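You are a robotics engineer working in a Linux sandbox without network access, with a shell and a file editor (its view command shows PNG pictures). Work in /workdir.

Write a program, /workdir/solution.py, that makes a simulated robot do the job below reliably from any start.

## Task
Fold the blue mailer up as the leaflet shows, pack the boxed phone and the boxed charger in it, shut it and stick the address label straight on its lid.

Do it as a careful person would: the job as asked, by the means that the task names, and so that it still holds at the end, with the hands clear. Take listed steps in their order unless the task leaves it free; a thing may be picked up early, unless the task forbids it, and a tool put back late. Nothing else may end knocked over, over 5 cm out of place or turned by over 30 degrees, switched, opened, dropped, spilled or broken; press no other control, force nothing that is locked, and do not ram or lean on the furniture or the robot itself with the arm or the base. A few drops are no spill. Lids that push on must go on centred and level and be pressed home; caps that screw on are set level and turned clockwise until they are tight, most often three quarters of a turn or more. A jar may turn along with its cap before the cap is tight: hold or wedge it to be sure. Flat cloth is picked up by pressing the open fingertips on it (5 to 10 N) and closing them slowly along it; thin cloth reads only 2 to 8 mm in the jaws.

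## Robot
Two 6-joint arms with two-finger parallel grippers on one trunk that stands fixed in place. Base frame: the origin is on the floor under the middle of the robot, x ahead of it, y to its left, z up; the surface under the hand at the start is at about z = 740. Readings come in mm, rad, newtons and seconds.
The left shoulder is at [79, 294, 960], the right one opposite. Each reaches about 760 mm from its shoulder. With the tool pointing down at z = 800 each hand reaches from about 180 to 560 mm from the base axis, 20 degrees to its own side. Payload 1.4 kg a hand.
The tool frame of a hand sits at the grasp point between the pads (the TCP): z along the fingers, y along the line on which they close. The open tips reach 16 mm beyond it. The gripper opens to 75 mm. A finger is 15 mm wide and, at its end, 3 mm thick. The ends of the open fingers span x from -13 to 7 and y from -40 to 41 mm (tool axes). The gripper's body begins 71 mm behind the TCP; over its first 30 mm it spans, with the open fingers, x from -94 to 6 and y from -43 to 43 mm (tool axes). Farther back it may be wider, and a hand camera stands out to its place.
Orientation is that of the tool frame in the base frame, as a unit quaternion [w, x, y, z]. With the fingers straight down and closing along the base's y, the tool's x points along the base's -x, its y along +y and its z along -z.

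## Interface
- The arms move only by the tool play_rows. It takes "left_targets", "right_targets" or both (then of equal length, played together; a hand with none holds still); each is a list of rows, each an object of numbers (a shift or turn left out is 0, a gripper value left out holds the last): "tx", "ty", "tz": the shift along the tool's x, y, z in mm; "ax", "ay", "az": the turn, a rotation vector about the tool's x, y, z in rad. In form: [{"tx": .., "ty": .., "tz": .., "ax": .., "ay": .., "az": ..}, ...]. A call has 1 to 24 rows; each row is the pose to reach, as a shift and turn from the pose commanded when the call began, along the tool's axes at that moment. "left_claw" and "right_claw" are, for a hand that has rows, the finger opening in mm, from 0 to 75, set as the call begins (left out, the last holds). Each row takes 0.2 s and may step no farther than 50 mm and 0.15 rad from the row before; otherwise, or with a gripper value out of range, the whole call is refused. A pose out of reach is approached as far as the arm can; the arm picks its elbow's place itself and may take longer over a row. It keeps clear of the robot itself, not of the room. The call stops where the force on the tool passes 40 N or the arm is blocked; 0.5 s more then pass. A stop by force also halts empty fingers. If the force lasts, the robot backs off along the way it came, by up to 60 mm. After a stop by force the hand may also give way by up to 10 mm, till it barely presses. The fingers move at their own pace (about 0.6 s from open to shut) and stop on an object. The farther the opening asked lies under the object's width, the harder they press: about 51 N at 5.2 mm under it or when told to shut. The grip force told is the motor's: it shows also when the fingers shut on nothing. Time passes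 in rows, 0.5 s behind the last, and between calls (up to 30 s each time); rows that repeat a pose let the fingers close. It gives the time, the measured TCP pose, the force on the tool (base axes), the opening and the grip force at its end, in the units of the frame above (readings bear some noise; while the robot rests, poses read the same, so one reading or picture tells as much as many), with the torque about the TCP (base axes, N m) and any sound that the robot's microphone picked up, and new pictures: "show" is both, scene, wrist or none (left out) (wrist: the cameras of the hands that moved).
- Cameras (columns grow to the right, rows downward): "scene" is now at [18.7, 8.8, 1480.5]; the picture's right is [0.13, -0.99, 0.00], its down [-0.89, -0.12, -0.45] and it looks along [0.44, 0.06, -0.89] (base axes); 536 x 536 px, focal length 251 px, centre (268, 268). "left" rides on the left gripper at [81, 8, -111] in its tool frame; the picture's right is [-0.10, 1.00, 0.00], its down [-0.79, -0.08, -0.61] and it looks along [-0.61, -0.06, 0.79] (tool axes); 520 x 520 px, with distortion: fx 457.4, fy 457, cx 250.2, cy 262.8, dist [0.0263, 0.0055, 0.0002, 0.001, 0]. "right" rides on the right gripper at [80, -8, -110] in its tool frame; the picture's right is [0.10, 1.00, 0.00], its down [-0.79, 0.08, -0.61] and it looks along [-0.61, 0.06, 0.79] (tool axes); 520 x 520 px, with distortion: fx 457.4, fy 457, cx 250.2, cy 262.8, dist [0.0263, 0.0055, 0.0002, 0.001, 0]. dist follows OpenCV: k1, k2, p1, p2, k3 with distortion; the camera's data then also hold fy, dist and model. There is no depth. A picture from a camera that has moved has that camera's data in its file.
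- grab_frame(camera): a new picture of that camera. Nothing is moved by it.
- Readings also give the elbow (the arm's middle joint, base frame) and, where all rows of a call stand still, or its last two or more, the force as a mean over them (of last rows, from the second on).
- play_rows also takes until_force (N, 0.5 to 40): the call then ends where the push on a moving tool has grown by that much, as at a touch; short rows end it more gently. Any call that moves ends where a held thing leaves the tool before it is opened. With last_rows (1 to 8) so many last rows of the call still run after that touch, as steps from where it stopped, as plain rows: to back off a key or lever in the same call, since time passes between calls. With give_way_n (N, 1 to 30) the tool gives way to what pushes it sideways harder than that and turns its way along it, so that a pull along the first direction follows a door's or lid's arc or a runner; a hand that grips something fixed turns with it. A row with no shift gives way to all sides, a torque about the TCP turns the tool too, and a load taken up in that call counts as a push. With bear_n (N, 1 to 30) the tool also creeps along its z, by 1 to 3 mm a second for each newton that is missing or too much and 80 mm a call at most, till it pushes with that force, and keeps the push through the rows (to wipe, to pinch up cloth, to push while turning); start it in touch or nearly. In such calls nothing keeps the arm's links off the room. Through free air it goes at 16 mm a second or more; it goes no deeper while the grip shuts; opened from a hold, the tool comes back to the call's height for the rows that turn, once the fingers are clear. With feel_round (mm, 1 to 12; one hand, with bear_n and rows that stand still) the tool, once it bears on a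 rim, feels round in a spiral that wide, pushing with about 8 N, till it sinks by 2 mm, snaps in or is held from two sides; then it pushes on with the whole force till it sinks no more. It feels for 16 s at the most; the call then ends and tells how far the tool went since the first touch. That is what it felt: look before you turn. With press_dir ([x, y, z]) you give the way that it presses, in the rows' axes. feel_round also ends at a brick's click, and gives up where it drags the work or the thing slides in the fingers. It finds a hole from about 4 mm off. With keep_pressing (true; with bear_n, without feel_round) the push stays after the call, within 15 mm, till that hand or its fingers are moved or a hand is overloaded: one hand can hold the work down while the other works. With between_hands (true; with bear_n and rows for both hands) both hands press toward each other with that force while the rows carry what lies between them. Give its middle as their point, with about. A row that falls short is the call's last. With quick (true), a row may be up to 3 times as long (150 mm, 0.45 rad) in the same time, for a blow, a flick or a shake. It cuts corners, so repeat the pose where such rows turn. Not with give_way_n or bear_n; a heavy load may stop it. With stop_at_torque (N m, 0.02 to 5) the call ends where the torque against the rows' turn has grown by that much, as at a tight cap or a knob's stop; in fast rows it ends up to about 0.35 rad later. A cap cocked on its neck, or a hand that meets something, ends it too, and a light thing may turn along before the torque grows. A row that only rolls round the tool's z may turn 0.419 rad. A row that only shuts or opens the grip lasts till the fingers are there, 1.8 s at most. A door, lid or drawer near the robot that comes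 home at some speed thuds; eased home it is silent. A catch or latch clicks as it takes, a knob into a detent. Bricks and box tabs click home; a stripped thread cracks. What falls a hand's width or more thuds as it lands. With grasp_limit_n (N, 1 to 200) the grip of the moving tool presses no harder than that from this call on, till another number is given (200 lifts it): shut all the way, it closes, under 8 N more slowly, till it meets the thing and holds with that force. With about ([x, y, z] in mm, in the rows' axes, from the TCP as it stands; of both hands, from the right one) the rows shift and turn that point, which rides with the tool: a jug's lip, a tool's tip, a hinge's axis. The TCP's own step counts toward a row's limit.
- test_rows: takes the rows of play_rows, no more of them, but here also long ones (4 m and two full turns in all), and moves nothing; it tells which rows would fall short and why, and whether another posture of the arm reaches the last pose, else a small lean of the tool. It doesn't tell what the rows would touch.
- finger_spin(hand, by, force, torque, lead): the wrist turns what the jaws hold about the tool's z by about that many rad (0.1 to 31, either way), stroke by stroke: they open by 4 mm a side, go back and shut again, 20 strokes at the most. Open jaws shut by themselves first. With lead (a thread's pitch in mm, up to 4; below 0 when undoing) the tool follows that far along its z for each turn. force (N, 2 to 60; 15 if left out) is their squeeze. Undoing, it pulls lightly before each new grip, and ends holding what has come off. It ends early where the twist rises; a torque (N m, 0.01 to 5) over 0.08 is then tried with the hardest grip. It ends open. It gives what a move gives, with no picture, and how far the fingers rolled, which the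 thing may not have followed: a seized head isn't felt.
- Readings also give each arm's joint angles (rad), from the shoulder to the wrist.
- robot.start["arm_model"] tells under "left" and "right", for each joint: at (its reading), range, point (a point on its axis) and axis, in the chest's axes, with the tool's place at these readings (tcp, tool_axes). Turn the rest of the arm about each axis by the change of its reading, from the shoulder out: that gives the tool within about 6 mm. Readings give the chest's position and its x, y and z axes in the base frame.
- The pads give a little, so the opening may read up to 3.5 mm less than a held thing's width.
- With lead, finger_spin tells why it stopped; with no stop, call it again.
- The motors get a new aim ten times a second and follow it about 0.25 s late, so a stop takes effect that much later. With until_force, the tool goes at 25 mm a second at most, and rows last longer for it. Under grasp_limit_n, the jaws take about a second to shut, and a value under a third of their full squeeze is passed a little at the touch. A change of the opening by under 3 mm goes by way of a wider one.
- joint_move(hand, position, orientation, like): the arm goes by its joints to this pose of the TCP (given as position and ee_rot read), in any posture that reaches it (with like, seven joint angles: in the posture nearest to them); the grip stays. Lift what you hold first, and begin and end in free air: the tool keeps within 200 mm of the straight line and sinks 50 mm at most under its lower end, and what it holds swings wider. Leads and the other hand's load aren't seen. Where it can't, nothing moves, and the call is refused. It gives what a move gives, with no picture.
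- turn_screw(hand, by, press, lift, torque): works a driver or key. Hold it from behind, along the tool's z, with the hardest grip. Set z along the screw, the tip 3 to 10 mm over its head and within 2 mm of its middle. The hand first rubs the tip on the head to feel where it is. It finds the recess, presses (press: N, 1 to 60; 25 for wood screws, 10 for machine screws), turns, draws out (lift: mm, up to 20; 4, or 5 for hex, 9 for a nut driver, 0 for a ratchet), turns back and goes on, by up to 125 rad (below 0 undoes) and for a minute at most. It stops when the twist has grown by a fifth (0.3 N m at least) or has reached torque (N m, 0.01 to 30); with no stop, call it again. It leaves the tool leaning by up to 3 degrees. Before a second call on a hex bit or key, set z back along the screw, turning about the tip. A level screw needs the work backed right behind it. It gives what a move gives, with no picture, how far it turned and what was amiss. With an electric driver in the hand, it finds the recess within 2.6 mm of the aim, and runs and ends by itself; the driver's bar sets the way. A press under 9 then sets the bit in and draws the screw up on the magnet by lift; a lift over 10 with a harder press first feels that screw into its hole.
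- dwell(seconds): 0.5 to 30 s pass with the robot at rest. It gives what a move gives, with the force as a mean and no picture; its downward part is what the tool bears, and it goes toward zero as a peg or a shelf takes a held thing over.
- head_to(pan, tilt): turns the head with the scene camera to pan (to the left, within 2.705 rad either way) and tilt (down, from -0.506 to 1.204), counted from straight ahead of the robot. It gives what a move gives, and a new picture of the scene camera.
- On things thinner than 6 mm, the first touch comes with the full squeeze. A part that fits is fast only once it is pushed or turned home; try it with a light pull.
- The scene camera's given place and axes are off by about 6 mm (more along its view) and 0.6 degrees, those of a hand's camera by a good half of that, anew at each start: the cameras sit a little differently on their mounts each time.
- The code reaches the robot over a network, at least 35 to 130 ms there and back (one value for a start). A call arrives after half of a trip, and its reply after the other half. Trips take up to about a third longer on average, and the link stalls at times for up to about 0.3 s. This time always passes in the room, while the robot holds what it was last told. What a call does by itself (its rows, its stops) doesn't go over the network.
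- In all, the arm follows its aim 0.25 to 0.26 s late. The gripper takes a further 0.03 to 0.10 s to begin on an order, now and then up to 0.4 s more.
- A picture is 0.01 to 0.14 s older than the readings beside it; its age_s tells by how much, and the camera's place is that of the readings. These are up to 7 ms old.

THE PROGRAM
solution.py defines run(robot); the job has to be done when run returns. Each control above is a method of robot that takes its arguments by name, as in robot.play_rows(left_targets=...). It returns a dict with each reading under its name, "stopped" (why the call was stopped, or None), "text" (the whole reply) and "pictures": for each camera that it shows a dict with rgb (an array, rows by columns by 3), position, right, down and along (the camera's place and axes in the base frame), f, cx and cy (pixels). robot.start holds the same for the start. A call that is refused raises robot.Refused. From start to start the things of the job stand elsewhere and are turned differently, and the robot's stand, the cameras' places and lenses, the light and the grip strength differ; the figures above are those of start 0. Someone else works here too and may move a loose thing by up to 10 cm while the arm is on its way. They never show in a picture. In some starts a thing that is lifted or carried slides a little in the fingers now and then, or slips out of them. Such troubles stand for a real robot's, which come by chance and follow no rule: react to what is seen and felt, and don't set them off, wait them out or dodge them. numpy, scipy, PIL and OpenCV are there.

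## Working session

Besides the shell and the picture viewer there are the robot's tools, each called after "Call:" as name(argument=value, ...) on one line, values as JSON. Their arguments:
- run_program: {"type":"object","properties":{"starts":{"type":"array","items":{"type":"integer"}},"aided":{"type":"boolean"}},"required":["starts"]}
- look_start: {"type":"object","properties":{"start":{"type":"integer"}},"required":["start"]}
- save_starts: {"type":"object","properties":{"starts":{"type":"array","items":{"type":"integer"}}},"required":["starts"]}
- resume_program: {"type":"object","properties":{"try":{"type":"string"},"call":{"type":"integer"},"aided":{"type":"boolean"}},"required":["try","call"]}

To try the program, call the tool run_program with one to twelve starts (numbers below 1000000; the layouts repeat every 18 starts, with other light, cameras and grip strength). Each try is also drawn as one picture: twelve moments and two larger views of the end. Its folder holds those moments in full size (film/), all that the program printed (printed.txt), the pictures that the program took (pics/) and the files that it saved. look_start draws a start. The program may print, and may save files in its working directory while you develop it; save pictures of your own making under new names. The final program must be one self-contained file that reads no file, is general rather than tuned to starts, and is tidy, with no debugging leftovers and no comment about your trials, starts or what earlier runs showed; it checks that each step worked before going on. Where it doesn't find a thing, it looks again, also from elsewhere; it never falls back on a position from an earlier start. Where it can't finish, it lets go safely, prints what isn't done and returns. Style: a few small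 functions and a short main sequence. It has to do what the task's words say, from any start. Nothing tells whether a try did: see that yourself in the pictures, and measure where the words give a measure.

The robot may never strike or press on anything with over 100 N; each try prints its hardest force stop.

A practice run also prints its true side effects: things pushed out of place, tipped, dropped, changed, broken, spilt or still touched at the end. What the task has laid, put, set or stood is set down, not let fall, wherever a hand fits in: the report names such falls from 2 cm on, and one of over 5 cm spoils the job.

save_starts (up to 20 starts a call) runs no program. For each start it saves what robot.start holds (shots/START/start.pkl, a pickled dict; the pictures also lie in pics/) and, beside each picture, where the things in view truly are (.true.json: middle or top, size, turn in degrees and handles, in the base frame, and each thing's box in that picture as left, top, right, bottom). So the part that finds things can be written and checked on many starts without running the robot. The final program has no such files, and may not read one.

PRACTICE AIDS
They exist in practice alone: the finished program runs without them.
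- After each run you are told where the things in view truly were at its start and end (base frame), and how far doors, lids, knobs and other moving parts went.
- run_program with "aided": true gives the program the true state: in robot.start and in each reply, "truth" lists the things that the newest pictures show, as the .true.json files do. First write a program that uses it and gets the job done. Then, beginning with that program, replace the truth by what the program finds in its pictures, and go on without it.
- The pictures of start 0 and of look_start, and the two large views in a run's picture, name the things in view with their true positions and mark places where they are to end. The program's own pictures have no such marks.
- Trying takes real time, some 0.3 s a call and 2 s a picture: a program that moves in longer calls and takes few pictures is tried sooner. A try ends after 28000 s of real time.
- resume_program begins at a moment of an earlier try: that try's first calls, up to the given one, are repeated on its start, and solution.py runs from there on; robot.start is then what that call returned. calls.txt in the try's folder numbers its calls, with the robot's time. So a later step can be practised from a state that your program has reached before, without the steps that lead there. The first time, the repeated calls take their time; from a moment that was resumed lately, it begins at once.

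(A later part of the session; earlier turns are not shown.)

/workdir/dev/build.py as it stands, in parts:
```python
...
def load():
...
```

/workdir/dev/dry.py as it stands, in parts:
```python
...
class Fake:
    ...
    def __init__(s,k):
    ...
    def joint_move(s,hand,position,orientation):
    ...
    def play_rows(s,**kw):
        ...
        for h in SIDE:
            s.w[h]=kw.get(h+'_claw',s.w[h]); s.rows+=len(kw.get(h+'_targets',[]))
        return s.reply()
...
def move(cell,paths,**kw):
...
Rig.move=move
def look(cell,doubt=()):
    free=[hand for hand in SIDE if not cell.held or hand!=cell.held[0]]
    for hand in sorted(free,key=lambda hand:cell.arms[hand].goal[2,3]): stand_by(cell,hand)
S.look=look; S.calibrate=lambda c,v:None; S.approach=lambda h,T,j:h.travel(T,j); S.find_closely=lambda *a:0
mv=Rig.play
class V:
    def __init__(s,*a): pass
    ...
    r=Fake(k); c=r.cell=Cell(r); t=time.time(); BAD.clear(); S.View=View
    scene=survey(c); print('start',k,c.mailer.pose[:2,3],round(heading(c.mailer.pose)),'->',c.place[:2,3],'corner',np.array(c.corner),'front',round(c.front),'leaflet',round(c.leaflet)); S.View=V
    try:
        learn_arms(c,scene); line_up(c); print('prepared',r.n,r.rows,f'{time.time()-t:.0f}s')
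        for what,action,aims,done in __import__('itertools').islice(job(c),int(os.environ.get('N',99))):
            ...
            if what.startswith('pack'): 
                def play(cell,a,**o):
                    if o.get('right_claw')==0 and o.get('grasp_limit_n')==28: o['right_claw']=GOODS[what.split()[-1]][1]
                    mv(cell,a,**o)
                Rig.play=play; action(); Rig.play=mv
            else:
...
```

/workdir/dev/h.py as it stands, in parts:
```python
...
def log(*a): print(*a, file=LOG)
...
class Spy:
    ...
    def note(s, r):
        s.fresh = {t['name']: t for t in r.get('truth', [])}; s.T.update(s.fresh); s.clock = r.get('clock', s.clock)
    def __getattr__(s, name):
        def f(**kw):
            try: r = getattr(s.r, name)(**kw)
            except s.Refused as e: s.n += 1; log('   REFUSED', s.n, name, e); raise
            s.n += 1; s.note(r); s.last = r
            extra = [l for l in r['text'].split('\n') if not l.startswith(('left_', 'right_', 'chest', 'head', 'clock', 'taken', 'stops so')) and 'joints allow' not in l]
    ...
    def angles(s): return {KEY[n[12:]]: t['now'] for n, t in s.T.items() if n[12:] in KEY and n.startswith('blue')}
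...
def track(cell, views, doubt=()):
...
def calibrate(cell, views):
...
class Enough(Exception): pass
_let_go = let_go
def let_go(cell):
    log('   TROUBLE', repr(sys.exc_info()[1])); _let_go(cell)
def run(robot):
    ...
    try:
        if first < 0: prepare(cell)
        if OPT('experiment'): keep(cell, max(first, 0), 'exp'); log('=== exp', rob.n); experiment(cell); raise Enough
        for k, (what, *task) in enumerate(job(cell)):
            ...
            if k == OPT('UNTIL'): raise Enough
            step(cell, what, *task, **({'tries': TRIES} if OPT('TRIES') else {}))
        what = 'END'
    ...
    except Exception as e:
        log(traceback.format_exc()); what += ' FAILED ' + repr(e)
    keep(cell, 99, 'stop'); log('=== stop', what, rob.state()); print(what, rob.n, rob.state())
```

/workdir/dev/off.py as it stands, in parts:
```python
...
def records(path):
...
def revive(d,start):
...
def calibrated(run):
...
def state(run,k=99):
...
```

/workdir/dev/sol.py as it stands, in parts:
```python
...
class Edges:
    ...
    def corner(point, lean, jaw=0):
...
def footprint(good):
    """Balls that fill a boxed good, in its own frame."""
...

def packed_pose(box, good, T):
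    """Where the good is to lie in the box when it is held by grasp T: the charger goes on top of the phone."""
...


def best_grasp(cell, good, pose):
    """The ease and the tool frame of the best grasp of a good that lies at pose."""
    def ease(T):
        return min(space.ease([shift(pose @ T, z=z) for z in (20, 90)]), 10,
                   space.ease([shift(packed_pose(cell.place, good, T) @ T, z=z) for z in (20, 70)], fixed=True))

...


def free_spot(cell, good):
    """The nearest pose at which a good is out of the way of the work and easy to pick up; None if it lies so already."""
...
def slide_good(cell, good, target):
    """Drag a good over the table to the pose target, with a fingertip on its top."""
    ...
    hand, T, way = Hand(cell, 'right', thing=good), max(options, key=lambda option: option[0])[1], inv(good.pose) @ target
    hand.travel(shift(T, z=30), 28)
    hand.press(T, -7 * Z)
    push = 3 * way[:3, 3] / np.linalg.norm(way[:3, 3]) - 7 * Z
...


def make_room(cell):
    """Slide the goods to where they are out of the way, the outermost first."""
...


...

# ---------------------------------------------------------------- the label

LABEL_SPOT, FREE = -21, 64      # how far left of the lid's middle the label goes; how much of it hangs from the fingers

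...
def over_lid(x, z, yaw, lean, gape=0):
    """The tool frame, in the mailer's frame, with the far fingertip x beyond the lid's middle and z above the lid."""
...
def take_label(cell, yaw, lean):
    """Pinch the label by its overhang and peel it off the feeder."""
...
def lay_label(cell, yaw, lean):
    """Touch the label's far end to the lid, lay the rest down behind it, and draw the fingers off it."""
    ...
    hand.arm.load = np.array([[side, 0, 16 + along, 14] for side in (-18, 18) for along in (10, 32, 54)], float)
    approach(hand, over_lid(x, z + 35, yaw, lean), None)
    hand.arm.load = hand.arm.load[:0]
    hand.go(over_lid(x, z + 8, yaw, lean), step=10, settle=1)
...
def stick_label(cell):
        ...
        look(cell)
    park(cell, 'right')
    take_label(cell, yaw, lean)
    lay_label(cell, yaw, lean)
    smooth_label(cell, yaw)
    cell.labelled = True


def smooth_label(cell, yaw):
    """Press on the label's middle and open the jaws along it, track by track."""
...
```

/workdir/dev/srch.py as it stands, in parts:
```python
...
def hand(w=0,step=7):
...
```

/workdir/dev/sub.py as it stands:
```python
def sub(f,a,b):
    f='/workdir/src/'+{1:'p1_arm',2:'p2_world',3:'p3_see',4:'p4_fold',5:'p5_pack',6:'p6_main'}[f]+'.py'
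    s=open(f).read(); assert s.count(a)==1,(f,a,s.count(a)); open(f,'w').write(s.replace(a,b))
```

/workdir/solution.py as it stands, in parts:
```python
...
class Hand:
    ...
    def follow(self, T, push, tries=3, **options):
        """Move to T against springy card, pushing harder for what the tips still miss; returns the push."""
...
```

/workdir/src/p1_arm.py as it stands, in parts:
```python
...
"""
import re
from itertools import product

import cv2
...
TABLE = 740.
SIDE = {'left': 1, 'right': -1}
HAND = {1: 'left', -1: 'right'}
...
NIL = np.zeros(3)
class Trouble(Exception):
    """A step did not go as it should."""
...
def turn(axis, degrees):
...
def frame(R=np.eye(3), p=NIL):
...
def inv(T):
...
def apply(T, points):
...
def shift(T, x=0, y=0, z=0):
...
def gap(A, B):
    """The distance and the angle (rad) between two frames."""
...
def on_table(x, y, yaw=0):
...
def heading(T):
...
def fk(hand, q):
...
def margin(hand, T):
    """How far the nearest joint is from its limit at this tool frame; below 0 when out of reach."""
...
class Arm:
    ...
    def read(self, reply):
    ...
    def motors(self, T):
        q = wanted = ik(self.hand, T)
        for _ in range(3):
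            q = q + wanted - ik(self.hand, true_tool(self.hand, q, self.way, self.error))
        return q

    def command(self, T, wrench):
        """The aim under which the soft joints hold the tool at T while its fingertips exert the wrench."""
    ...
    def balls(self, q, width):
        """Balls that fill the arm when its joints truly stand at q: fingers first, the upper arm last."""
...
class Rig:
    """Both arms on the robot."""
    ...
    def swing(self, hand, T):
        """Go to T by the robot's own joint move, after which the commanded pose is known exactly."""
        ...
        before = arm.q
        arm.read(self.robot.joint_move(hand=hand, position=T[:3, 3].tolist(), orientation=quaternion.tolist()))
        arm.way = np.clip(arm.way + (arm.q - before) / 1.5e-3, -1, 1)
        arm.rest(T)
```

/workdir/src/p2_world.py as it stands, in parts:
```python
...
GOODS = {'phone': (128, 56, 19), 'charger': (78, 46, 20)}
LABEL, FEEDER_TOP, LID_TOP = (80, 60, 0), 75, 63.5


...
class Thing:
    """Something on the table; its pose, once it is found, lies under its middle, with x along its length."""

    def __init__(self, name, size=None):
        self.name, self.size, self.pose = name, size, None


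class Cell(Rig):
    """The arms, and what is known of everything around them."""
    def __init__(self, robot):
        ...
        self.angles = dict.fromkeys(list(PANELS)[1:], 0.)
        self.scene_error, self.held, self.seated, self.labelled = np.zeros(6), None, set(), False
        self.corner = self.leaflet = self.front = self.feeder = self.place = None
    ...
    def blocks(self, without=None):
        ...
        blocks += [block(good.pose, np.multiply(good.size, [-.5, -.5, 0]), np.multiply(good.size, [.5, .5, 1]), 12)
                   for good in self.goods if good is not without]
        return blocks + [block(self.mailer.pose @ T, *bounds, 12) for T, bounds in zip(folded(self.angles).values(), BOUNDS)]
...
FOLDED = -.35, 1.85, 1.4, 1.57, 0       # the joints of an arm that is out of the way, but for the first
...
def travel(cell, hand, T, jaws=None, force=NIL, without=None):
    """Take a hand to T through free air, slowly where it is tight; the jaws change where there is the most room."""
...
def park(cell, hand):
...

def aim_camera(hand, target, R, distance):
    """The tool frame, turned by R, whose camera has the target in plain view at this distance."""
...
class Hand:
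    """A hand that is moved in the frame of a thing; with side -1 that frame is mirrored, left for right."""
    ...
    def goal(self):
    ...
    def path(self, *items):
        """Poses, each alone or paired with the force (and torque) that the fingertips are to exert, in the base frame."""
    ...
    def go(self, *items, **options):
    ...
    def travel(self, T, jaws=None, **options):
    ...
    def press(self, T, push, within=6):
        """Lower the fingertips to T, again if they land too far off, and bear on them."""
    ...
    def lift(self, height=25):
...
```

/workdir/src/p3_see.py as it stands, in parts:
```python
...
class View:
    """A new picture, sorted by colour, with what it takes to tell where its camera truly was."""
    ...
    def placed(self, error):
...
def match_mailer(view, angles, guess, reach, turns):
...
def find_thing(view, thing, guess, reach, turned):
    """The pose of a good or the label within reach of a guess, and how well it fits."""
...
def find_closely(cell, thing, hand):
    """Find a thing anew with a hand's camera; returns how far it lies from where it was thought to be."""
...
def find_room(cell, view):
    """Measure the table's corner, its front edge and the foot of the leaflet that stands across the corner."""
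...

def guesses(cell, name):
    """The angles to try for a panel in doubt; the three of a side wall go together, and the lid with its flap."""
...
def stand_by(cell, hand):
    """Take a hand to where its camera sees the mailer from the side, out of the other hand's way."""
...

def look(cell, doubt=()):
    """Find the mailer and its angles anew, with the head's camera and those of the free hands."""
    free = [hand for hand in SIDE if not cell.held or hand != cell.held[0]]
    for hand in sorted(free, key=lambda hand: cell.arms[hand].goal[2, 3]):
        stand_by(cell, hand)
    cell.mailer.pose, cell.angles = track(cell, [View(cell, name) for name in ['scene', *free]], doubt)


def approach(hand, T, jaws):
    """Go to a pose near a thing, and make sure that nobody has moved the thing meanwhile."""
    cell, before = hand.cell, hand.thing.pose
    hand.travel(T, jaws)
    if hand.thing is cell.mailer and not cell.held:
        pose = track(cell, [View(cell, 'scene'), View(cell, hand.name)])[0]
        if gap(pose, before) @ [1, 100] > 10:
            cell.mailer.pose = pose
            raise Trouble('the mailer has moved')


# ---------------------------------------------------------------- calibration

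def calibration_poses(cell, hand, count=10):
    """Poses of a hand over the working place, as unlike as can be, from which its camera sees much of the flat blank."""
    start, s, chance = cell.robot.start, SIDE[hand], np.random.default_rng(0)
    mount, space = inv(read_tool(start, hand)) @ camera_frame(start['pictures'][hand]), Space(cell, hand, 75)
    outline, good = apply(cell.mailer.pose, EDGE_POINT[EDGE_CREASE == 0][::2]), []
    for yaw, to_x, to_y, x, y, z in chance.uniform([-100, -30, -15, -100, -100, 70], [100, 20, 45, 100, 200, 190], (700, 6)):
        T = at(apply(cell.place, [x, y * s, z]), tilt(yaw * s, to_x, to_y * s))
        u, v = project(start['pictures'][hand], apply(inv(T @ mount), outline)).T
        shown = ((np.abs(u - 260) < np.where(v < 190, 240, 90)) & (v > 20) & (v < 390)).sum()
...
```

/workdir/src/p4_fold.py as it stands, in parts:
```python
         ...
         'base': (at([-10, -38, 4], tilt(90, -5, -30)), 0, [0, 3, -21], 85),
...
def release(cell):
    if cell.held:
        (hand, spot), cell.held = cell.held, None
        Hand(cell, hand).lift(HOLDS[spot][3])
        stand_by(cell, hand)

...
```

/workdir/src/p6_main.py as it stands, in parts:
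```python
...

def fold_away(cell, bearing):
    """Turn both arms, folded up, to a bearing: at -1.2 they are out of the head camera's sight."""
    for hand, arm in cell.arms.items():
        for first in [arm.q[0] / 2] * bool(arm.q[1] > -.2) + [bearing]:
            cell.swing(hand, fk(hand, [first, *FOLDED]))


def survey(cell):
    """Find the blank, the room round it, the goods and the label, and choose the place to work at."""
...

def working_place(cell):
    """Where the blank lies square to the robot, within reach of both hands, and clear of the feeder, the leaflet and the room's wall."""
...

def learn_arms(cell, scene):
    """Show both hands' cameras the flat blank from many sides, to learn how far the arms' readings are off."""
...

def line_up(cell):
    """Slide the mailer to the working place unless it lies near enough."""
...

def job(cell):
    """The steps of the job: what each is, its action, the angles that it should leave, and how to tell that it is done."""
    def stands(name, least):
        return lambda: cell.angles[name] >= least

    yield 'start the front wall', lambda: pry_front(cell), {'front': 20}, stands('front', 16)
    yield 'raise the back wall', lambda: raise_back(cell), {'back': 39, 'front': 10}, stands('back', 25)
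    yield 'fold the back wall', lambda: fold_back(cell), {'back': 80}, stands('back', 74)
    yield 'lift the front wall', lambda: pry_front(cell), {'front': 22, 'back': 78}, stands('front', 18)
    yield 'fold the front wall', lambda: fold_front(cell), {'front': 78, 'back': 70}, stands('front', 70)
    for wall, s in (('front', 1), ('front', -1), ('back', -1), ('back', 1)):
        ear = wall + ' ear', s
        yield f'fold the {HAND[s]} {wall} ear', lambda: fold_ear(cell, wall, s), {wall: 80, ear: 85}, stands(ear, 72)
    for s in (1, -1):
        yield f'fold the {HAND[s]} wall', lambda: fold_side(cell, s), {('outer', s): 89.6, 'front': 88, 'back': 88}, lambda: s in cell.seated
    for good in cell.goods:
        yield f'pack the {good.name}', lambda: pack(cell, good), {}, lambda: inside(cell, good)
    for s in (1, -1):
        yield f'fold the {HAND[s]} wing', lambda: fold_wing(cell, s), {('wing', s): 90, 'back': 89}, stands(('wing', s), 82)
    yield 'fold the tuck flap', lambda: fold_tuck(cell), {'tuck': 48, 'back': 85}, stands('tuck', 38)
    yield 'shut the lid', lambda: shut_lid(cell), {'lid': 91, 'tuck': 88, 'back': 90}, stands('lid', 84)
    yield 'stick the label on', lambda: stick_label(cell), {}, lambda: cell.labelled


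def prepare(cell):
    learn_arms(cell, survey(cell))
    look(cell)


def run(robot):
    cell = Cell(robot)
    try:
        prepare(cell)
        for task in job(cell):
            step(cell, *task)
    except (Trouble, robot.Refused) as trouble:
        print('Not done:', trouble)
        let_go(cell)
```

```bash
cd /workdir; cat > /tmp/e.py <<'E'
import sys; sys.path.insert(0,'/workdir/dev')
from sub import sub
sub(4,'''    hand.go(*[(at_front(on_front(angle, 54, 2, 22), lean, -12.5), on_front(angle, 0, -push) - on_front(0, 0))
              for angle, lean, push in ((72, 0, .5), (92, 3, 1), (110, 5, 1.5), (128, 5, 3))], step=8)''',
'''    hand.go(*[(at_front(on_front(angle, 54, 2, 22), lean, -12.5), [ahead, 0, -down])
              for angle, lean, ahead, down in ((72, 0, .5, 0), (92, 3, 1, .5), (110, 5, 1.3, 1.3), (128, 5, 1.5, 3))], step=8)''')
E
python3 /tmp/e.py; cd dev; cat > /tmp/t.py <<'E'
import sys; sys.path.insert(0,'/workdir/dev')
from off import *
seen=set()
for f in sorted(glob.glob('/workdir/runs/08[0-9]_start*/cal.pkl'))[::-1]:
    run=f.split('/')[-2]; k=run.split('start')[1]
    if k in seen: continue
    seen.add(k)
    c,views,d=calibrated(run); v=views[0]; find_room(c,v); out=[]
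    for good in c.goods: out.append(find_thing(v, good, on_table(c.front + 220, c.corner[1] - 330), 280, 90)[1])
    out.append(find_thing(v, c.label, shift(on_table(c.front + 170, c.corner[1] + 370), z=FEEDER_TOP), 160, 50)[1])
    wrong=[find_thing(v, good, on_table(c.front + 220, c.corner[1] + 230), 200, 90)[1] for good in c.goods]+[find_thing(v, c.label, shift(on_table(c.front + 170, c.corner[1] - 300), z=FEEDER_TOP), 160, 50)[1]]
    print(run,np.round(out,2).tolist(),'wrong',np.round(wrong,2).tolist())
for run in ('089_start3','089_start8','089_start14'):
    start=next(records(f'/workdir/runs/{run}/cal.pkl'))['start']; c,_=state(run,11)
    for L in records(f'/workdir/runs/{run}/looks.pkl'):
        if L['TA'].get(('top',-1),0)>79 and len(L['views'])==3:
            v=revive(L['views'][0],start); box=L['TM']
            r=[find_thing(v,g,box@frame(turn(Z,90),[-3,0,z]),40,30) for g,z in zip(c.goods,(3,22))]+[find_thing(v,c.label,box@frame(p=[0,-21,63.5]),60,40)]
            print(run,L['n'],[(round(s,2),apply(inv(box),p[:3,3]).round().tolist()[:2]) for p,s in r])
E
python3 /tmp/t.py
```

```text
089_start8 [0.53, 0.72, 0.77] wrong [0.28, 0.51, 0.61]
089_start6 [0.42, 0.7, 0.79] wrong [0.26, 0.5, 0.51]
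089_start5 [0.59, 0.66, 0.86] wrong [0.29, 0.63, 0.42]
089_start3 [0.58, 0.73, 0.87] wrong [0.29, 0.59, 0.49]
089_start14 [0.52, 0.71, 0.89] wrong [0.27, 0.52, 0.56]
089_start13 [0.51, 0.73, 0.81] wrong [0.34, 0.59, 0.67]
089_start1 [0.58, 0.74, 0.88] wrong [0.27, 0.56, 0.48]
089_start0 [0.53, 0.73, 0.84] wrong [0.28, 0.58, 0.56]
083_start7 [0.55, 0.75, 0.88] wrong [0.3, 0.54, 0.48]
083_start2 [0.56, 0.73, 0.82] wrong [0.28, 0.54, 0.55]
083_start11 [0.42, 0.71, 0.78] wrong [0.31, 0.57, 0.5]
083_start10 [0.55, 0.7, 0.87] wrong [0.3, 0.59, 0.41]
089_start3 576 [(0.53, [-2.0, 2.0]), (0.39, [-5.0, 23.0]), (0.22, [-13.0, 17.0])]
089_start3 597 [(0.25, [5.0, 4.0]), (0.51, [0.0, 17.0]), (0.37, [-12.0, 9.0])]
089_start3 639 [(0.26, [4.0, 4.0]), (0.52, [-0.0, 14.0]), (0.38, [-13.0, 8.0])]
089_start3 750 [(-0.31, [-34.0, 52.0]), (-0.19, [-55.0, 3.0]), (-0.27, [-1.0, 42.0])]
089_start3 759 [(-0.3, [-35.0, 52.0]), (-0.18, [-54.0, 22.0]), (-0.24, [-15.0, 49.0])]
089_start3 768 [(-0.31, [-35.0, 53.0]), (-0.19, [-55.0, 2.0]), (-0.25, [-19.0, 49.0])]
089_start8 751 [(0.48, [-4.0, -1.0]), (0.47, [-6.0, -26.0]), (0.32, [-14.0, -31.0])]
089_start8 770 [(0.3, [3.0, -3.0]), (0.53, [-0.0, 17.0]), (0.36, [-17.0, 8.0])]
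089_start8 904 [(-0.28, [-33.0, -41.0]), (-0.17, [-55.0, 2.0]), (-0.27, [-4.0, 45.0])]
089_start8 913 [(-0.28, [-33.0, -41.0]), (-0.17, [-55.0, 3.0]), (-0.26, [-4.0, 45.0])]
089_start8 922 [(-0.28, [-39.0, -46.0]), (-0.17, [-55.0, 3.0]), (-0.26, [-4.0, 45.0])]
089_start14 494 [(0.51, [-6.0, -5.0]), (0.48, [-9.0, -27.0]), (0.35, [-23.0, -35.0])]
089_start14 515 [(0.27, [-0.0, -3.0]), (0.6, [-2.0, -18.0]), (0.47, [-19.0, -17.0])]
089_start14 694 [(-0.23, [-47.0, 29.0]), (-0.1, [-53.0, -25.0]), (-0.3, [-4.0, -87.0])]
089_start14 715 [(-0.2, [-44.0, -16.0]), (-0.07, [-51.0, 2.0]), (-0.3, [-83.0, -82.0])]
089_start14 777 [(0.06, [45.0, -21.0]), (0.68, [40.0, -30.0]), (0.47, [21.0, -29.0])]
```

```bash
cd /workdir; cat > /tmp/e.py <<'E'
import sys; sys.path.insert(0,'/workdir/dev')
from sub import sub
def between(n,a,b):
    import glob; s=open(glob.glob(f'/workdir/src/p{n}_*.py')[0]).read(); return s[s.index(a):s.index(b) if b else None]
sub(1,'''        arm.read(self.robot.joint_move(hand=hand, position=T[:3, 3].tolist(), orientation=quaternion.tolist()))
''','''        try:
            arm.read(self.robot.joint_move(hand=hand, position=T[:3, 3].tolist(), orientation=quaternion.tolist()))
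        except self.robot.Refused as refusal:
            raise Trouble(refusal)
''')
sub(1,"import re\nfrom itertools","import re\nfrom contextlib import suppress\nfrom itertools")
sub(2,'''    def __init__(self, name, size=None):
        self.name, self.size, self.pose = name, size, None
''','''    def __init__(self, name, size=None, pose=None):
        self.name, self.size, self.pose = name, size, pose
        self.sure = self.placed = False     # whether it has been seen since it was last handled, and seen in its final place
''')
sub(2,"self.scene_error, self.held, self.seated, self.labelled = np.zeros(6), None, set(), False","self.scene_error, self.held, self.seated = np.zeros(6), None, set()")
sub(2,"for good in self.goods if good is not without]","for good in self.goods if good is not without and not good.placed]")
sub(2,"LABEL, FEEDER_TOP, LID_TOP = (80, 60, 0), 75, 63.5","LABEL, FEEDER_TOP, LID_TOP = (80, 60, 0), 75, 63.5\nLABEL_SPOT = -21        # how far left of the lid's middle the leaflet shows the label")
sub(5,"LABEL_SPOT, FREE = -21, 64      # how far left of the lid's middle the label goes; how much of it hangs from the fingers","FREE = 64       # how much of the label hangs from the fingers")
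sub(2,'''def aim_camera(''','''def fold_away(cell, bearing):
    """Turn both arms, folded up, to a bearing: at -1.2 they are out of the head camera's sight."""
    for hand, arm in cell.arms.items():
        for first in [arm.q[0] / 2] * bool(arm.q[1] > -.2) + [bearing]:
            cell.swing(hand, fk(hand, [first, *FOLDED]))


def aim_camera(''')
# --- seeing loose things
sub(3,'''def guesses(cell, name):''','''def packed_pose(box, good, yaw=90):
    """Where a good is to lie in the box: the charger goes on top of the phone."""
    return box @ frame(turn(Z, yaw), [-3, 0, 3 + GOODS['phone'][2] * (good.name == 'charger')])


def places(cell, thing):
    """Where to seek a good or the label, at first and in the end: a pose, and how far off and how much turned it may lie."""
    box, x, y = cell.mailer.pose, cell.front, cell.corner[1]
    if thing is cell.label:
        return ([(shift(on_table(x + 170, y + 370), z=FEEDER_TOP), 160, 50)]
                + [(box @ frame(p=[0, LABEL_SPOT, LID_TOP]), 60, 40)] * int(cell.angles['lid'] > 80))
    return [(on_table(x + 220, y - 330), 280, 90)] + [(packed_pose(box, thing), 40, 30)] * (len(cell.seated) == 2)


def find_loose(cell, view):
    """Find the goods and the label in a view from the head, unless they are known; returns those that are still missing."""
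    for thing in (*cell.goods, cell.label):
        if not thing.sure:
            pose, score = max((find_thing(view, thing, *place) for place in places(cell, thing)), key=lambda option: option[1])
            if score > .36:
                offset = apply(inv(cell.mailer.pose), pose[:3, 3])
                thing.pose, thing.sure, thing.placed = pose, True, len(cell.seated) == 2 and (np.abs(offset[:2]) < [45, 80]).all()
    if cell.label.sure and not cell.label.placed:
        cell.feeder = cell.label.pose
    return [thing.name for thing in (*cell.goods, cell.label) if not thing.sure]


def seek(cell, find):
    """Look from the head, with the arms out of the way, and if need be with the head turned, until find misses nothing."""
    pan, dip = cell.robot.start['head pan, tilt']
    fold_away(cell, -1.2)
    view = View(cell, 'scene')
    missing = find(cell, view)
    if missing:
        for aside, up in ((-.4, 0), (.4, 0), (0, .25)):
            cell.robot.head_to(pan=pan + aside, tilt=dip - up)
            missing = missing and find(cell, View(cell, 'scene'))
        cell.robot.head_to(pan=pan, tilt=dip)
    fold_away(cell, 0)
    if missing:
        raise Trouble(f"the {' and the '.join(missing)} cannot be found")
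    return view


def guesses(cell, name):''')
sub(3,between(3,'def look(cell',"# ---------------------------------------------------------------- calibration"),'''def look(cell, doubt=()):
    """Find the mailer and its angles anew, with the head's camera and those of the free hands, and whatever else has been handled."""
    free = [hand for hand in SIDE if not cell.held or hand != cell.held[0]]
    for hand in sorted(free, key=lambda hand: cell.arms[hand].goal[2, 3]):
        stand_by(cell, hand)
    cell.mailer.pose, cell.angles = track(cell, [View(cell, name) for name in ['scene', *free]], doubt)
    if not cell.held and not all(thing.sure for thing in (*cell.goods, cell.label)):
        for hand in SIDE:
            park(cell, hand)
        seek(cell, find_loose)


def has_moved(cell, hand):
    """Whether somebody has moved the mailer while a hand was on its way; if so, its new pose is noted."""
    pose = track(cell, [View(cell, 'scene'), View(cell, hand)])[0]
    moved = gap(pose, cell.mailer.pose) @ [1, 100] > 10
    if moved:
        cell.mailer.pose = pose
    return moved


def approach(hand, T, jaws):
    """Go to a pose near the mailer, and make sure that it is still there."""
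    hand.travel(T, jaws)
    if not hand.cell.held and has_moved(hand.cell, hand.name):
        raise Trouble('the mailer has moved')


''')
# --- goods
sub(5,between(5,'def packed_pose','def best_grasp'),'')
sub(5,"shift(packed_pose(cell.place, good, T) @ T, z=z)","shift(packed_pose(cell.place, good, -90 * np.sign(T[0, 0])) @ T, z=z)")
sub(5,'''    hand.travel(shift(T, z=30), 28)
    hand.press(T, -7 * Z)''','''    good.sure = False
    hand.travel(shift(T, z=30), 28)
    hand.press(T, -7 * Z)''')
sub(5,between(5,'def make_room',"# ---------------------------------------------------------------- the label"),'''def in_the_way(cell):
    """The goods that had better lie elsewhere, the outermost first, and where."""
    spots = [(good, free_spot(cell, good)) for good in sorted(cell.goods, key=lambda good: good.pose[1, 3]) if not good.placed]
    return [(good, spot) for good, spot in spots if spot is not None]


def make_room(cell):
    """Slide the goods to where they are out of the way and easy to pick up."""
    if in_the_way(cell):
        for good in cell.goods:
            good.sure = good.placed
        look(cell)
        for _ in range(3):
            for good, spot in in_the_way(cell)[:1]:
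                slide_good(cell, good, spot)
                look(cell)


def set_down(cell, good, T, pose):
    """Carry a good that is held by grasp T over the box's walls to a pose, and set it down there."""
    hand, weight = Hand(cell, 'right', thing=Thing(good.name, pose=pose)), good.size[0] / 60 * Z
    hand.travel(shift(T, z=815 - pose[2, 3]), force=weight, without=good)
    hand.go((shift(T, z=10), weight), step=15, settle=1)
    hand.go((shift(T, z=-1), -2 * Z), step=3)
    hand.arm.load = hand.arm.load[:0]
    hand.go(T, jaws=good.size[1] + 9, hold=3)
    hand.go(shift(T, z=820 - pose[2, 3]), step=25)


def pack(cell, good):
    """Pick a good up by its sides and set it down in the box; if that fails on the way, put it back."""
    def holding():
        return abs(hand.arm.width - good.size[1]) < 5

    release(cell)
    make_room(cell)
    hand, balls, good.sure = Hand(cell, 'right', thing=good), footprint(good), False
    for _ in range(3):
        T = best_grasp(cell, good, good.pose)[1]
        hand.travel(aim_camera('right', 10 * Z, T[:3, :3], 240), 75)
        if find_closely(cell, good, 'right') < 15:
            break
    hand.travel(shift(T, z=30), 75)
    hand.go(T, step=10, settle=1)
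    hand.go(T, jaws=0, grip=32, hold=5)
    if not holding():
        raise Trouble(f'the {good.name} is not in the fingers')
    hand.go((shift(T, z=25), good.size[0] / 60 * Z), step=12)
    hand.arm.load = np.c_[apply(inv(T), balls[:, :3]), balls[:, 3]]
    try:
        set_down(cell, good, T, packed_pose(cell.mailer.pose, good, -90 * np.sign(T[0, 0])))
    except Trouble:
        if holding():
            set_down(cell, good, T, good.pose)
        raise


''')
sub(5,'''    approach(hand, over_lid(x, z + 35, yaw, lean), None)
''','''    for _ in range(3):
        hand.travel(over_lid(x, z + 35, yaw, lean))
        if not has_moved(cell, 'left'):
            break
''')
sub(5,'''    park(cell, 'right')
    take_label(cell, yaw, lean)
    lay_label(cell, yaw, lean)
    smooth_label(cell, yaw)
    cell.labelled = True
''','''    park(cell, 'right')
    cell.label.sure = False
    take_label(cell, yaw, lean)
    lay_label(cell, yaw, lean)
    smooth_label(cell, yaw)
''')
# --- main
sub(6,between(6,'def fold_away','def working_place'),'''def find_all(cell, view):
    """Find the flat blank, the room round it, the goods and the label; returns what is missing."""
    pose = match_mailer(view, {}, on_table(400, 60), 300, range(-60, 61, 4))[0]
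    pose, score = match_mailer(view, {}, pose, 20, range(-4, 5))
    if score < .5:
        return ['mailer']
    cell.mailer.pose = pose
    find_room(cell, view)
    return find_loose(cell, view)


''')
sub(6,between(6,'def learn_arms','def line_up'),'''def hand_views(cell):
    """Show both hands' cameras the flat blank from many sides."""
    views = []
    for hand in SIDE:
        for T in calibration_poses(cell, hand):
            travel(cell, hand, T, 75)
            views.append(View(cell, hand))
        park(cell, hand)
    return views


def learn_arms(cell):
    """Learn from the flat blank how far the arms' readings and the cameras' places are off."""
    seek(cell, find_all)
    before, cell.place = cell.mailer.pose, working_place(cell)
    views = hand_views(cell)
    scene = seek(cell, find_all)
    if gap(before, cell.mailer.pose) @ [1, 100] > 10:
        raise Trouble('the mailer has moved')
    calibrate(cell, [scene, *views])
    scene.camera = scene.placed(cell.scene_error)
    find_room(cell, scene)
    for thing in (*cell.goods, cell.label):
        thing.sure = False
    find_loose(cell, scene)
    cell.calibrated = True


''')
sub(2,"self.scene_error, self.held, self.seated = np.zeros(6), None, set()","self.scene_error, self.calibrated, self.held, self.seated = np.zeros(6), False, None, set()")
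sub(6,between(6,'def let_go','def job('),'''def back_off(cell, hand):
    """Open a hand's fingers a little, and draw them back from the work."""
    arm, idle = cell.arms[hand], np.zeros(6)
    arm.load = arm.load[:0]
    cell.play([{hand: arm.aim}] * 3, **{hand + '_claw': min(arm.width + 10, 75.)})
    if not arm.sure:
        cell.swing(hand, fk(hand, arm.q))
    away = max(arm.pose @ frame(p=-60 * Z), shift(arm.pose, z=60), key=lambda T: min(margin(hand, T), 0))
    cell.move({hand: [(arm.pose, idle), (away, idle)]}, step=15)


def let_go(cell):
    """Take both hands off the work, the one that holds it last."""
    if cell.held:
        holder = Hand(cell, cell.held[0])
        holder.go((holder.pose, -15 * Z))
    for hand, arm in cell.arms.items():
        if arm.pose[2, 3] < TABLE + 240 and not (cell.held and hand == cell.held[0]):
            back_off(cell, hand)
    release(cell)


def recover(cell, doubt):
    """Let go and take stock after trouble, even if that gives more of it."""
    for _ in range(3):
        with suppress(Trouble):
            let_go(cell)
            return look(cell, doubt)
    raise Trouble('the hands cannot get clear, or a thing is lost')


def prepare(cell):
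    for _ in range(3):
        with suppress(Trouble):
            learn_arms(cell)
            return look(cell)
        let_go(cell)
    raise Trouble('not all things could be found')


def step(cell, action, expected, done, tries=7):
    """Repeat an action until it is seen to have worked; expected holds the angles that it should leave."""
    for _ in range(tries):
        if not done():
            try:
                line_up(cell)
                action()
                cell.angles.update(expected)
                look(cell, expected)
            except Trouble:
                recover(cell, expected)
    if not done():
        raise Trouble('it does not work')


''')
sub(6,"    cell.calibrated = True\n","")
sub(2,"self.scene_error, self.calibrated, self.held, self.seated = np.zeros(6), False, None, set()","self.scene_error, self.held, self.seated = np.zeros(6), None, set()")
sub(6,between(6,'def job(',None),'''def job(cell):
    """The steps of the job: what each is, its action, the angles that it should leave, and how to tell that it is done."""
    def stands(name, least):
        return lambda: cell.angles[name] >= least

    yield 'start the front wall', partial(pry_front, cell), {'front': 20}, stands('front', 16)
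    yield 'raise the back wall', partial(raise_back, cell), {'back': 39, 'front': 10}, stands('back', 25)
    yield 'fold the back wall', partial(fold_back, cell), {'back': 80}, stands('back', 74)
    yield 'lift the front wall', partial(pry_front, cell), {'front': 22, 'back': 78}, stands('front', 18)
    yield 'fold the front wall', partial(fold_front, cell), {'front': 78, 'back': 70}, stands('front', 74)
    for wall, s in (('front', 1), ('front', -1), ('back', -1), ('back', 1)):
        ear = wall + ' ear', s
        yield f'fold the {HAND[s]} {wall} ear', partial(fold_ear, cell, wall, s), {wall: 80, ear: 85}, stands(ear, 72)
    for s in (1, -1):
        yield (f'fold the {HAND[s]} wall', partial(fold_side, cell, s), {('outer', s): 89.6, 'front': 88, 'back': 88},
               partial(cell.seated.__contains__, s))
    for good in cell.goods:
        yield f'pack the {good.name}', partial(pack, cell, good), {}, partial(getattr, good, 'placed')
    for s in (1, -1):
        yield f'fold the {HAND[s]} wing', partial(fold_wing, cell, s), {('wing', s): 90, 'back': 89}, stands(('wing', s), 82)
    yield 'fold the tuck flap', partial(fold_tuck, cell), {'tuck': 48, 'back': 85}, stands('tuck', 38)
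    yield 'shut the lid', partial(shut_lid, cell), {'lid': 91, 'tuck': 88, 'back': 90}, stands('lid', 84)
    yield 'stick the label on', partial(stick_label, cell), {}, lambda: cell.label.placed


def run(robot):
    cell = Cell(robot)
    steps = list(job(cell))
    try:
        prepare(cell)
        while steps:
            step(cell, *steps[0][1:])
            steps.pop(0)
    except (Trouble, robot.Refused) as trouble:
        print(f"Not done: {', '.join(what for what, *_ in steps)} ({trouble}).")
        with suppress(Trouble, robot.Refused):
            let_go(cell)
''')
sub(1,"from itertools import product","from functools import partial\nfrom itertools import product")
sub(4,'''    if cell.held:
        (hand, spot), cell.held = cell.held, None
        Hand(cell, hand).lift(HOLDS[spot][3])
        stand_by(cell, hand)''','''    if cell.held:
        (hand, spot), cell.held = cell.held, None
        Hand(cell, hand).lift(HOLDS[spot][3])
        stand_by(cell, hand)''')
s=open('/workdir/dev/h.py').read()
s=s.replace("step(cell, what, *task,","step(cell, *task,")
s=s.replace("""        s.fresh = {t['name']: t for t in r.get('truth', [])}; s.T.update""","""        s.fresh = {t['name']: t for t in r.get('truth', [])}
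        for n, t in s.fresh.items():
            if not n.startswith('blue') and n in s.T:
                a, b = (np.array(x.get('centre', x.get('top', NIL))) for x in (t, s.T[n]))
                if np.abs(a - b).max() > 8 and not (s.cell and max(a.width for a in s.cell.arms.values() if a.grip > 15 or a is s.cell.arms['left']) and any(a.grip > 15 and a.width > 30 for a in s.cell.arms.values())): log('   MOVED', s.n, n, b, '->', a, t.get('yaw'))
        s.T.update""")
s=s.replace("""    try:
        if first < 0""","""    rob.cell = cell
    try:
        if first < 0""")
s=s.replace("""_let_go = let_go
def let_go(cell):
    log('   TROUBLE', repr(sys.exc_info()[1])); _let_go(cell)""","""def _init(s, *a):
    Exception.__init__(s, *a); log('   TROUBLE', *a)
Trouble.__init__ = _init
_find_thing = find_thing
def find_thing(view, thing, *a):
    pose, score = _find_thing(view, thing, *a); log('      find', view.name, thing.name, pose[:3, 3], f'{heading(pose):.0f} score {score:.2f}'); return pose, score""")
s=s.replace("log('=== stop', what, rob.state());","log('=== stop', what, rob.state(), [t for n, t in rob.T.items() if 'label' in n]);")
s=s.replace("""what += ' FAILED ' + repr(e)""","""what += ' FAILED ' + repr(e)
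        with suppress(Exception): let_go(cell)""")
open('/workdir/dev/h.py','w').write(s)
s=open('/workdir/dev/dry.py').read()
s=s.replace("scene=survey(c); print(","scene=seek(c,find_all); c.place=working_place(c); print(").replace("learn_arms(c,scene); line_up(c)","hand_views(c); line_up(c)")
s=s.replace("S.look=look;","S.has_moved=lambda *a:False; S.look=look;").replace("Rig.play=play; action(); Rig.play=mv","Rig.play=play; action(); Rig.play=mv; action.args[1].placed=True").replace("def play(cell,a,**o)","def play(cell,a,*p,**o)").replace("==28","==32")
s=s.replace("s.w[h]=kw.get(h+'_claw',s.w[h]);","s.w[h]=kw.get(h+'_claw',s.w[h]);")
open('/workdir/dev/dry.py','w').write(s)
E
python3 /tmp/e.py && cd dev && python3 -c "import build; build.load()" && (timeout 500 python3 dry.py 1 > /tmp/d1.txt 2>&1 & timeout 500 python3 dry.py 3 > /tmp/d2.txt 2>&1; wait; cat /tmp/d1.txt /tmp/d2.txt | cut -c1-170)
```

```text
start 1 [476. 256.] -8 -> [375.  65.] corner [1053.5  218.5] front 276 leaflet 751
prepared 62 699 17s
calls 480 rows 3871 78s
   slide_mailer:1054 l T feeder:-10
   fold_ear:1215 l T reach:0.04
   set_down:1492 r T phone:-13 reach:0.03
   take_label:1571 l feeder:-10
start 3 [380.3  48. ] -6 -> [377.   -8.5] corner [985.3  68. ] front 210 leaflet 665
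prepared 52 586 15s
calls 466 rows 3662 79s
   slide_mailer:1054 l T feeder:-21
   slide_mailer:1054 r T phone:-10
   slide_mailer:1056 l feeder:-9
   slide_mailer:1061 l feeder:-10
   set_down:1492 r T phone:-13
   take_label:1571 l feeder:-10
```

```bash
cd /workdir; python3 dev/build.py h "TRUTH=0" "TRIES=4" && python3 -c "import ast;ast.parse(open('solution.py').read())"
```

```text
(no output)
```

Call:
run_program(starts=[0,2,4,7,9,10,11,12,13,15,16,17], aided=true)

```text
start 0: the program ran to its end; ended at 1212 s after 596 calls; force stops 0; side effects: none; picture: runs/090_start0/film.png
truly, at the start (base frame, mm): blue mailer middle [376.0, 36.0, 741.0], turned -86.0 degrees; boxed phone middle [547.0, -158.0, 749.0], turned 46.0 degrees; blue mailer inside top [380.0, 37.0, 743.0], turned -86.0 degrees; boxed charger middle [366.0, -279.0, 750.0], turned 77.0 degrees; address label middle [414.0, 384.0, 815.0], turned -90.0 degrees; blue mailer left wall top middle [363.0, 196.0, 741.0], turned to -0.0 degrees (shut 90.0, open 0.0); blue mailer left outer wall middle [366.0, 161.0, 741.0], turned to -0.0 degrees (shut 90.0, open 0.0); blue mailer left inner wall middle [360.0, 229.0, 741.0], turned to -0.0 degrees (shut 90.0, open 0.0); blue mailer left front ear middle [286.0, 142.0, 741.0], turned to -0.0 degrees (shut 90.0, open 0.0); blue mailer left back ear middle [448.0, 155.0, 741.0], turned to 0.0 degrees (shut 90.0, open 0.0); blue mailer front wall middle [293.0, 30.0, 741.0], turned to 0.0 degrees (shut 90.0, open 0.0); blue mailer right front ear middle [303.0, -82.0, 741.0], turned to -0.0 degrees (shut 90.0, open 0.0); blue mailer back wall middle [459.0, 43.0, 741.0], turned to -0.0 degrees (shut 90.0, open 0.0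); blue mailer left lid wing middle [531.0, 154.0, 741.0], turned to 0.0 degrees (shut 90.0, open 0.0); label feeder middle [457.0, 384.0, 777.0], turned -90.0 degrees; blue mailer right inner wall middle [391.0, -157.0, 741.0], turned to -0.0 degrees (shut 90.0, open 0.0)
truly, at the end (base frame, mm): blue mailer middle [383.0, 44.0, 741.0], turned -90.0 degrees; boxed phone middle [529.0, -160.0, 749.0], turned 45.0 degrees; blue mailer inside top [387.0, 44.0, 743.0], turned -90.0 degrees; boxed charger middle [366.0, -279.0, 750.0], turned 77.0 degrees; address label middle [414.0, 384.0, 815.0], turned -90.0 degrees; blue mailer right lid wing middle [445.0, -60.0, 854.0], turned to 9.4 degrees (shut 90.0, open 0.0); blue mailer left lid wing middle [446.0, 150.0, 854.0], turned to 3.9 degrees (shut 90.0, open 0.0); blue mailer tuck flap middle [458.0, 45.0, 931.0], turned to -1.2 degrees (shut 90.0, open 0.0); blue mailer right back ear middle [416.0, -49.0, 774.0], turned to 80.0 degrees (shut 90.0, open 0.0); blue mailer left back ear middle [415.0, 136.0, 774.0], turned to 85.3 degrees (shut 90.0, open 0.0); blue mailer right front ear middle [352.0, -48.0, 773.0], turned to 85.5 degrees (shut 90.0, open 0.0); blue mailer right inner wall middle [384.0, -149.0, 742.0], turned to 0.1 degrees (shut 90.0, open 0.0); blue mailer lid middle [448.0, 45.0, 854.0], turned to -0.1 degrees (shut 90.0, open 0.0); blue mailer left front ear middle [351.0, 137.0, 773.0], turned to 82.0 degrees (shut 90.0, open 0.0); blue mailer right wall top middle [383.0, -116.0, 742.0], turned to -0.2 degrees (shut 90.0, open 0.0); blue mailer left inner wall middle [382.0, 238.0, 742.0], turned to -0.1 degrees (shut 90.0, open 0.0)
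truly, parts that move: blue mailer left wall top turns from 90 (shut) to 0 (open) degrees: -0 at the start, -0.3 to 0.1 on the way, -0.2 at the end; blue mailer left outer wall turns from 90 (shut) to 0 (open) degrees: -0 at the start, -0 to 0.8 on the way, 0.3 at the end; blue mailer left inner wall turns from 90 (shut) to 0 (open) degrees: -0 at the start, -0.2 to 0.1 on the way, -0.1 at the end; blue mailer left front ear turns from 90 (shut) to 0 (open) degrees: -0 at the start, -24.3 to 159.9 on the way, 82 at the end; blue mailer left back ear turns from 90 (shut) to 0 (open) degrees: 0 at the start, -26 to 166.9 on the way, 85.3 at the end; blue mailer front wall turns from 90 (shut) to 0 (open) degrees: 0 at the start, 0 to 147.8 on the way, 86.1 at the end; blue mailer right front ear turns from 90 (shut) to 0 (open) degrees: -0 at the start, -24.3 to 166.3 on the way, 85.5 at the end; blue mailer back wall turns from 90 (shut) to 0 (open) degrees: -0 at the start, -0.4 to 147.2 on the way, 83 at the end
fold the left wall FAILED Trouble('it does not work') 596 M[383 44 0.0] lfe=82 lbe=85 F=86 rfe=86 B=83 lw=4 rbe=80 rw=9

start 2: the program ran to its end; ended at 1280 s after 633 calls; force stops 0; side effects: none; picture: runs/090_start2/film.png
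truly, at the start (base frame, mm): blue mailer middle [428.0, 134.0, 742.0], turned -73.0 degrees; boxed phone middle [393.0, -251.0, 749.0], turned -35.0 degrees; blue mailer inside top [431.0, 135.0, 743.0], turned -73.0 degrees; boxed charger middle [574.0, -226.0, 750.0], turned -20.0 degrees; address label middle [444.0, 425.0, 815.0], turned -80.0 degrees; blue mailer right front ear middle [382.0, 3.0, 741.0], turned to -0.0 degrees (shut 90.0, open 0.0); blue mailer left front ear middle [317.0, 218.0, 741.0], turned to -0.0 degrees (shut 90.0, open 0.0); blue mailer left outer wall middle [392.0, 253.0, 742.0], turned to -0.0 degrees (shut 90.0, open 0.0); blue mailer left wall top middle [382.0, 287.0, 742.0], turned to -0.0 degrees (shut 90.0, open 0.0); blue mailer front wall middle [348.0, 110.0, 741.0], turned to 0.0 degrees (shut 90.0, open 0.0); blue mailer left inner wall middle [372.0, 319.0, 742.0], turned to -0.0 degrees (shut 90.0, open 0.0); blue mailer right inner wall middle [483.0, -52.0, 742.0], turned to -0.0 degrees (shut 90.0, open 0.0); blue mailer right wall top middle [473.0, -20.0, 742.0], turned to -0.0 degrees (shut 90.0, open 0.0); blue mailer right outer wall middle [463.0, 14.0, 742.0], turned to 0.0 degrees (shut 90.0, open 0.0); blue mailer left back ear middle [474.0, 265.0, 742.0], turned to 0.0 degrees (shut 90.0, open 0.0); blue mailer back wall middle [507.0, 157.0, 742.0], turned to -0.0 degrees (shut 90.0, open 0.0)
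truly, at the end (base frame, mm): blue mailer middle [364.0, 34.0, 741.0], turned -92.0 degrees; boxed phone middle [360.0, 28.0, 752.0], turned -2.0 degrees; blue mailer inside top [368.0, 34.0, 743.0], turned -92.0 degrees; boxed charger middle [359.0, 35.0, 772.0], turned -2.0 degrees; address label middle [444.0, 425.0, 815.0], turned -80.0 degrees; blue mailer left lid wing middle [431.0, 137.0, 854.0], turned to 4.6 degrees (shut 90.0, open 0.0); blue mailer left wall top middle [366.0, 124.0, 805.0], turned to 85.4 degrees (shut 90.0, open 0.0); blue mailer left front ear middle [334.0, 125.0, 774.0], turned to 89.4 degrees (shut 90.0, open 0.0); blue mailer left outer wall middle [367.0, 127.0, 773.0], turned to 89.5 degrees (shut 90.0, open 0.0); blue mailer left inner wall middle [366.0, 120.0, 774.0], turned to 93.9 degrees (shut 90.0, open 0.0); blue mailer right lid wing middle [424.0, -73.0, 854.0], turned to 8.1 degrees (shut 90.0, open 0.0); blue mailer tuck flap middle [441.0, 32.0, 930.0], turned to -1.1 degrees (shut 90.0, open 0.0); blue mailer left back ear middle [399.0, 123.0, 774.0], turned to 89.4 degrees (shut 90.0, open 0.0); blue mailer right wall top middle [362.0, -56.0, 805.0], turned to 86.6 degrees (shut 90.0, open 0.0); blue mailer right front ear middle [329.0, -55.0, 774.0], turned to 89.4 degrees (shut 90.0, open 0.0); blue mailer lid middle [430.0, 32.0, 854.0], turned to -0.6 degrees (shut 90.0, open 0.0)
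truly, parts that move: blue mailer right front ear turns from 90 (shut) to 0 (open) degrees: -0 at the start, -21.5 to 160.7 on the way, 89.4 at the end; blue mailer left front ear turns from 90 (shut) to 0 (open) degrees: -0 at the start, -21.5 to 166.7 on the way, 89.4 at the end; blue mailer left outer wall turns from 90 (shut) to 0 (open) degrees: -0 at the start, -0 to 90.4 on the way, 89.5 at the end; blue mailer left wall top turns from 90 (shut) to 0 (open) degrees: -0 at the start, -0.3 to 87.8 on the way, 85.4 at the end; blue mailer front wall turns from 90 (shut) to 0 (open) degrees: 0 at the start, 0 to 147.1 on the way, 82.9 at the end; blue mailer left inner wall turns from 90 (shut) to 0 (open) degrees: -0 at the start, -0.3 to 112.6 on the way, 93.9 at the end; blue mailer right inner wall turns from 90 (shut) to 0 (open) degrees: -0 at the start, -1.2 to 114 on the way, 92.8 at the end; blue mailer right wall top turns from 90 (shut) to 0 (open) degrees: -0 at the start, -0.5 to 88.1 on the way, 86.6 at the end
pack the charger FAILED Trouble('it does not work') 633 M[364 34 -2.0] rfe=89 lfe=89 lo=90 lt=85 F=83 li=94 ri=93 rt=87 ro=90 lbe=89 B=83 rbe=89 rw=8 lw=5

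start 4: the program ran to its end; ended at 1222 s after 588 calls; force stops 0; side effects: none; picture: runs/090_start4/film.png
truly, at the start (base frame, mm): blue mailer middle [440.0, -14.0, 741.0], turned -105.0 degrees; boxed phone middle [364.0, -302.0, 749.0], turned 64.0 degrees; blue mailer inside top [444.0, -15.0, 743.0], turned -105.0 degrees; boxed charger middle [546.0, -330.0, 750.0], turned -28.0 degrees; address label middle [462.0, 419.0, 815.0], turned -104.0 degrees; blue mailer left front ear middle [391.0, 116.0, 741.0], turned to -0.0 degrees (shut 90.0, open 0.0); blue mailer right inner wall middle [388.0, -201.0, 741.0], turned to -0.0 degrees (shut 90.0, open 0.0); blue mailer front wall middle [360.0, 8.0, 741.0], turned to 0.0 degrees (shut 90.0, open 0.0); blue mailer right wall top middle [397.0, -168.0, 741.0], turned to -0.0 degrees (shut 90.0, open 0.0); blue mailer right outer wall middle [407.0, -134.0, 741.0], turned to -0.0 degrees (shut 90.0, open 0.0); blue mailer right front ear middle [331.0, -101.0, 741.0], turned to -0.0 degrees (shut 90.0, open 0.0); blue mailer left outer wall middle [473.0, 107.0, 741.0], turned to -0.0 degrees (shut 90.0, open 0.0); blue mailer left wall top middle [482.0, 140.0, 741.0], turned to -0.0 degrees (shut 90.0, open 0.0); blue mailer left inner wall middle [491.0, 173.0, 741.0], turned to -0.0 degrees (shut 90.0, open 0.0); blue mailer right back ear middle [489.0, -144.0, 741.0], turned to 0.0 degrees (shut 90.0, open 0.0); blue mailer left back ear middle [548.0, 73.0, 741.0], turned to 0.0 degrees (shut 90.0, open 0.0)
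truly, at the end (base frame, mm): blue mailer middle [374.0, 25.0, 741.0], turned -90.0 degrees; boxed phone middle [372.0, 22.0, 752.0], turned 179.0 degrees; blue mailer inside top [378.0, 25.0, 743.0], turned -90.0 degrees; boxed charger middle [369.0, 23.0, 772.0], turned 0.0 degrees; address label middle [462.0, 419.0, 815.0], turned -104.0 degrees; blue mailer left lid wing middle [438.0, 129.0, 854.0], turned to 6.4 degrees (shut 90.0, open 0.0); blue mailer left wall top middle [375.0, 115.0, 805.0], turned to 83.0 degrees (shut 90.0, open 0.0); blue mailer left front ear middle [342.0, 115.0, 774.0], turned to 89.4 degrees (shut 90.0, open 0.0); blue mailer right lid wing middle [438.0, -81.0, 854.0], turned to 5.1 degrees (shut 90.0, open 0.0); blue mailer left outer wall middle [375.0, 118.0, 773.0], turned to 89.5 degrees (shut 90.0, open 0.0); blue mailer left inner wall middle [375.0, 111.0, 775.0], turned to 96.3 degrees (shut 90.0, open 0.0); blue mailer right wall top middle [374.0, -66.0, 805.0], turned to 84.9 degrees (shut 90.0, open 0.0); blue mailer left back ear middle [408.0, 115.0, 774.0], turned to 89.4 degrees (shut 90.0, open 0.0); blue mailer tuck flap middle [451.0, 24.0, 930.0], turned to -1.2 degrees (shut 90.0, open 0.0); blue mailer right front ear middle [341.0, -65.0, 774.0], turned to 89.4 degrees (shut 90.0, open 0.0); blue mailer right outer wall middle [374.0, -69.0, 773.0], turned to 89.5 degrees (shut 90.0, open 0.0)
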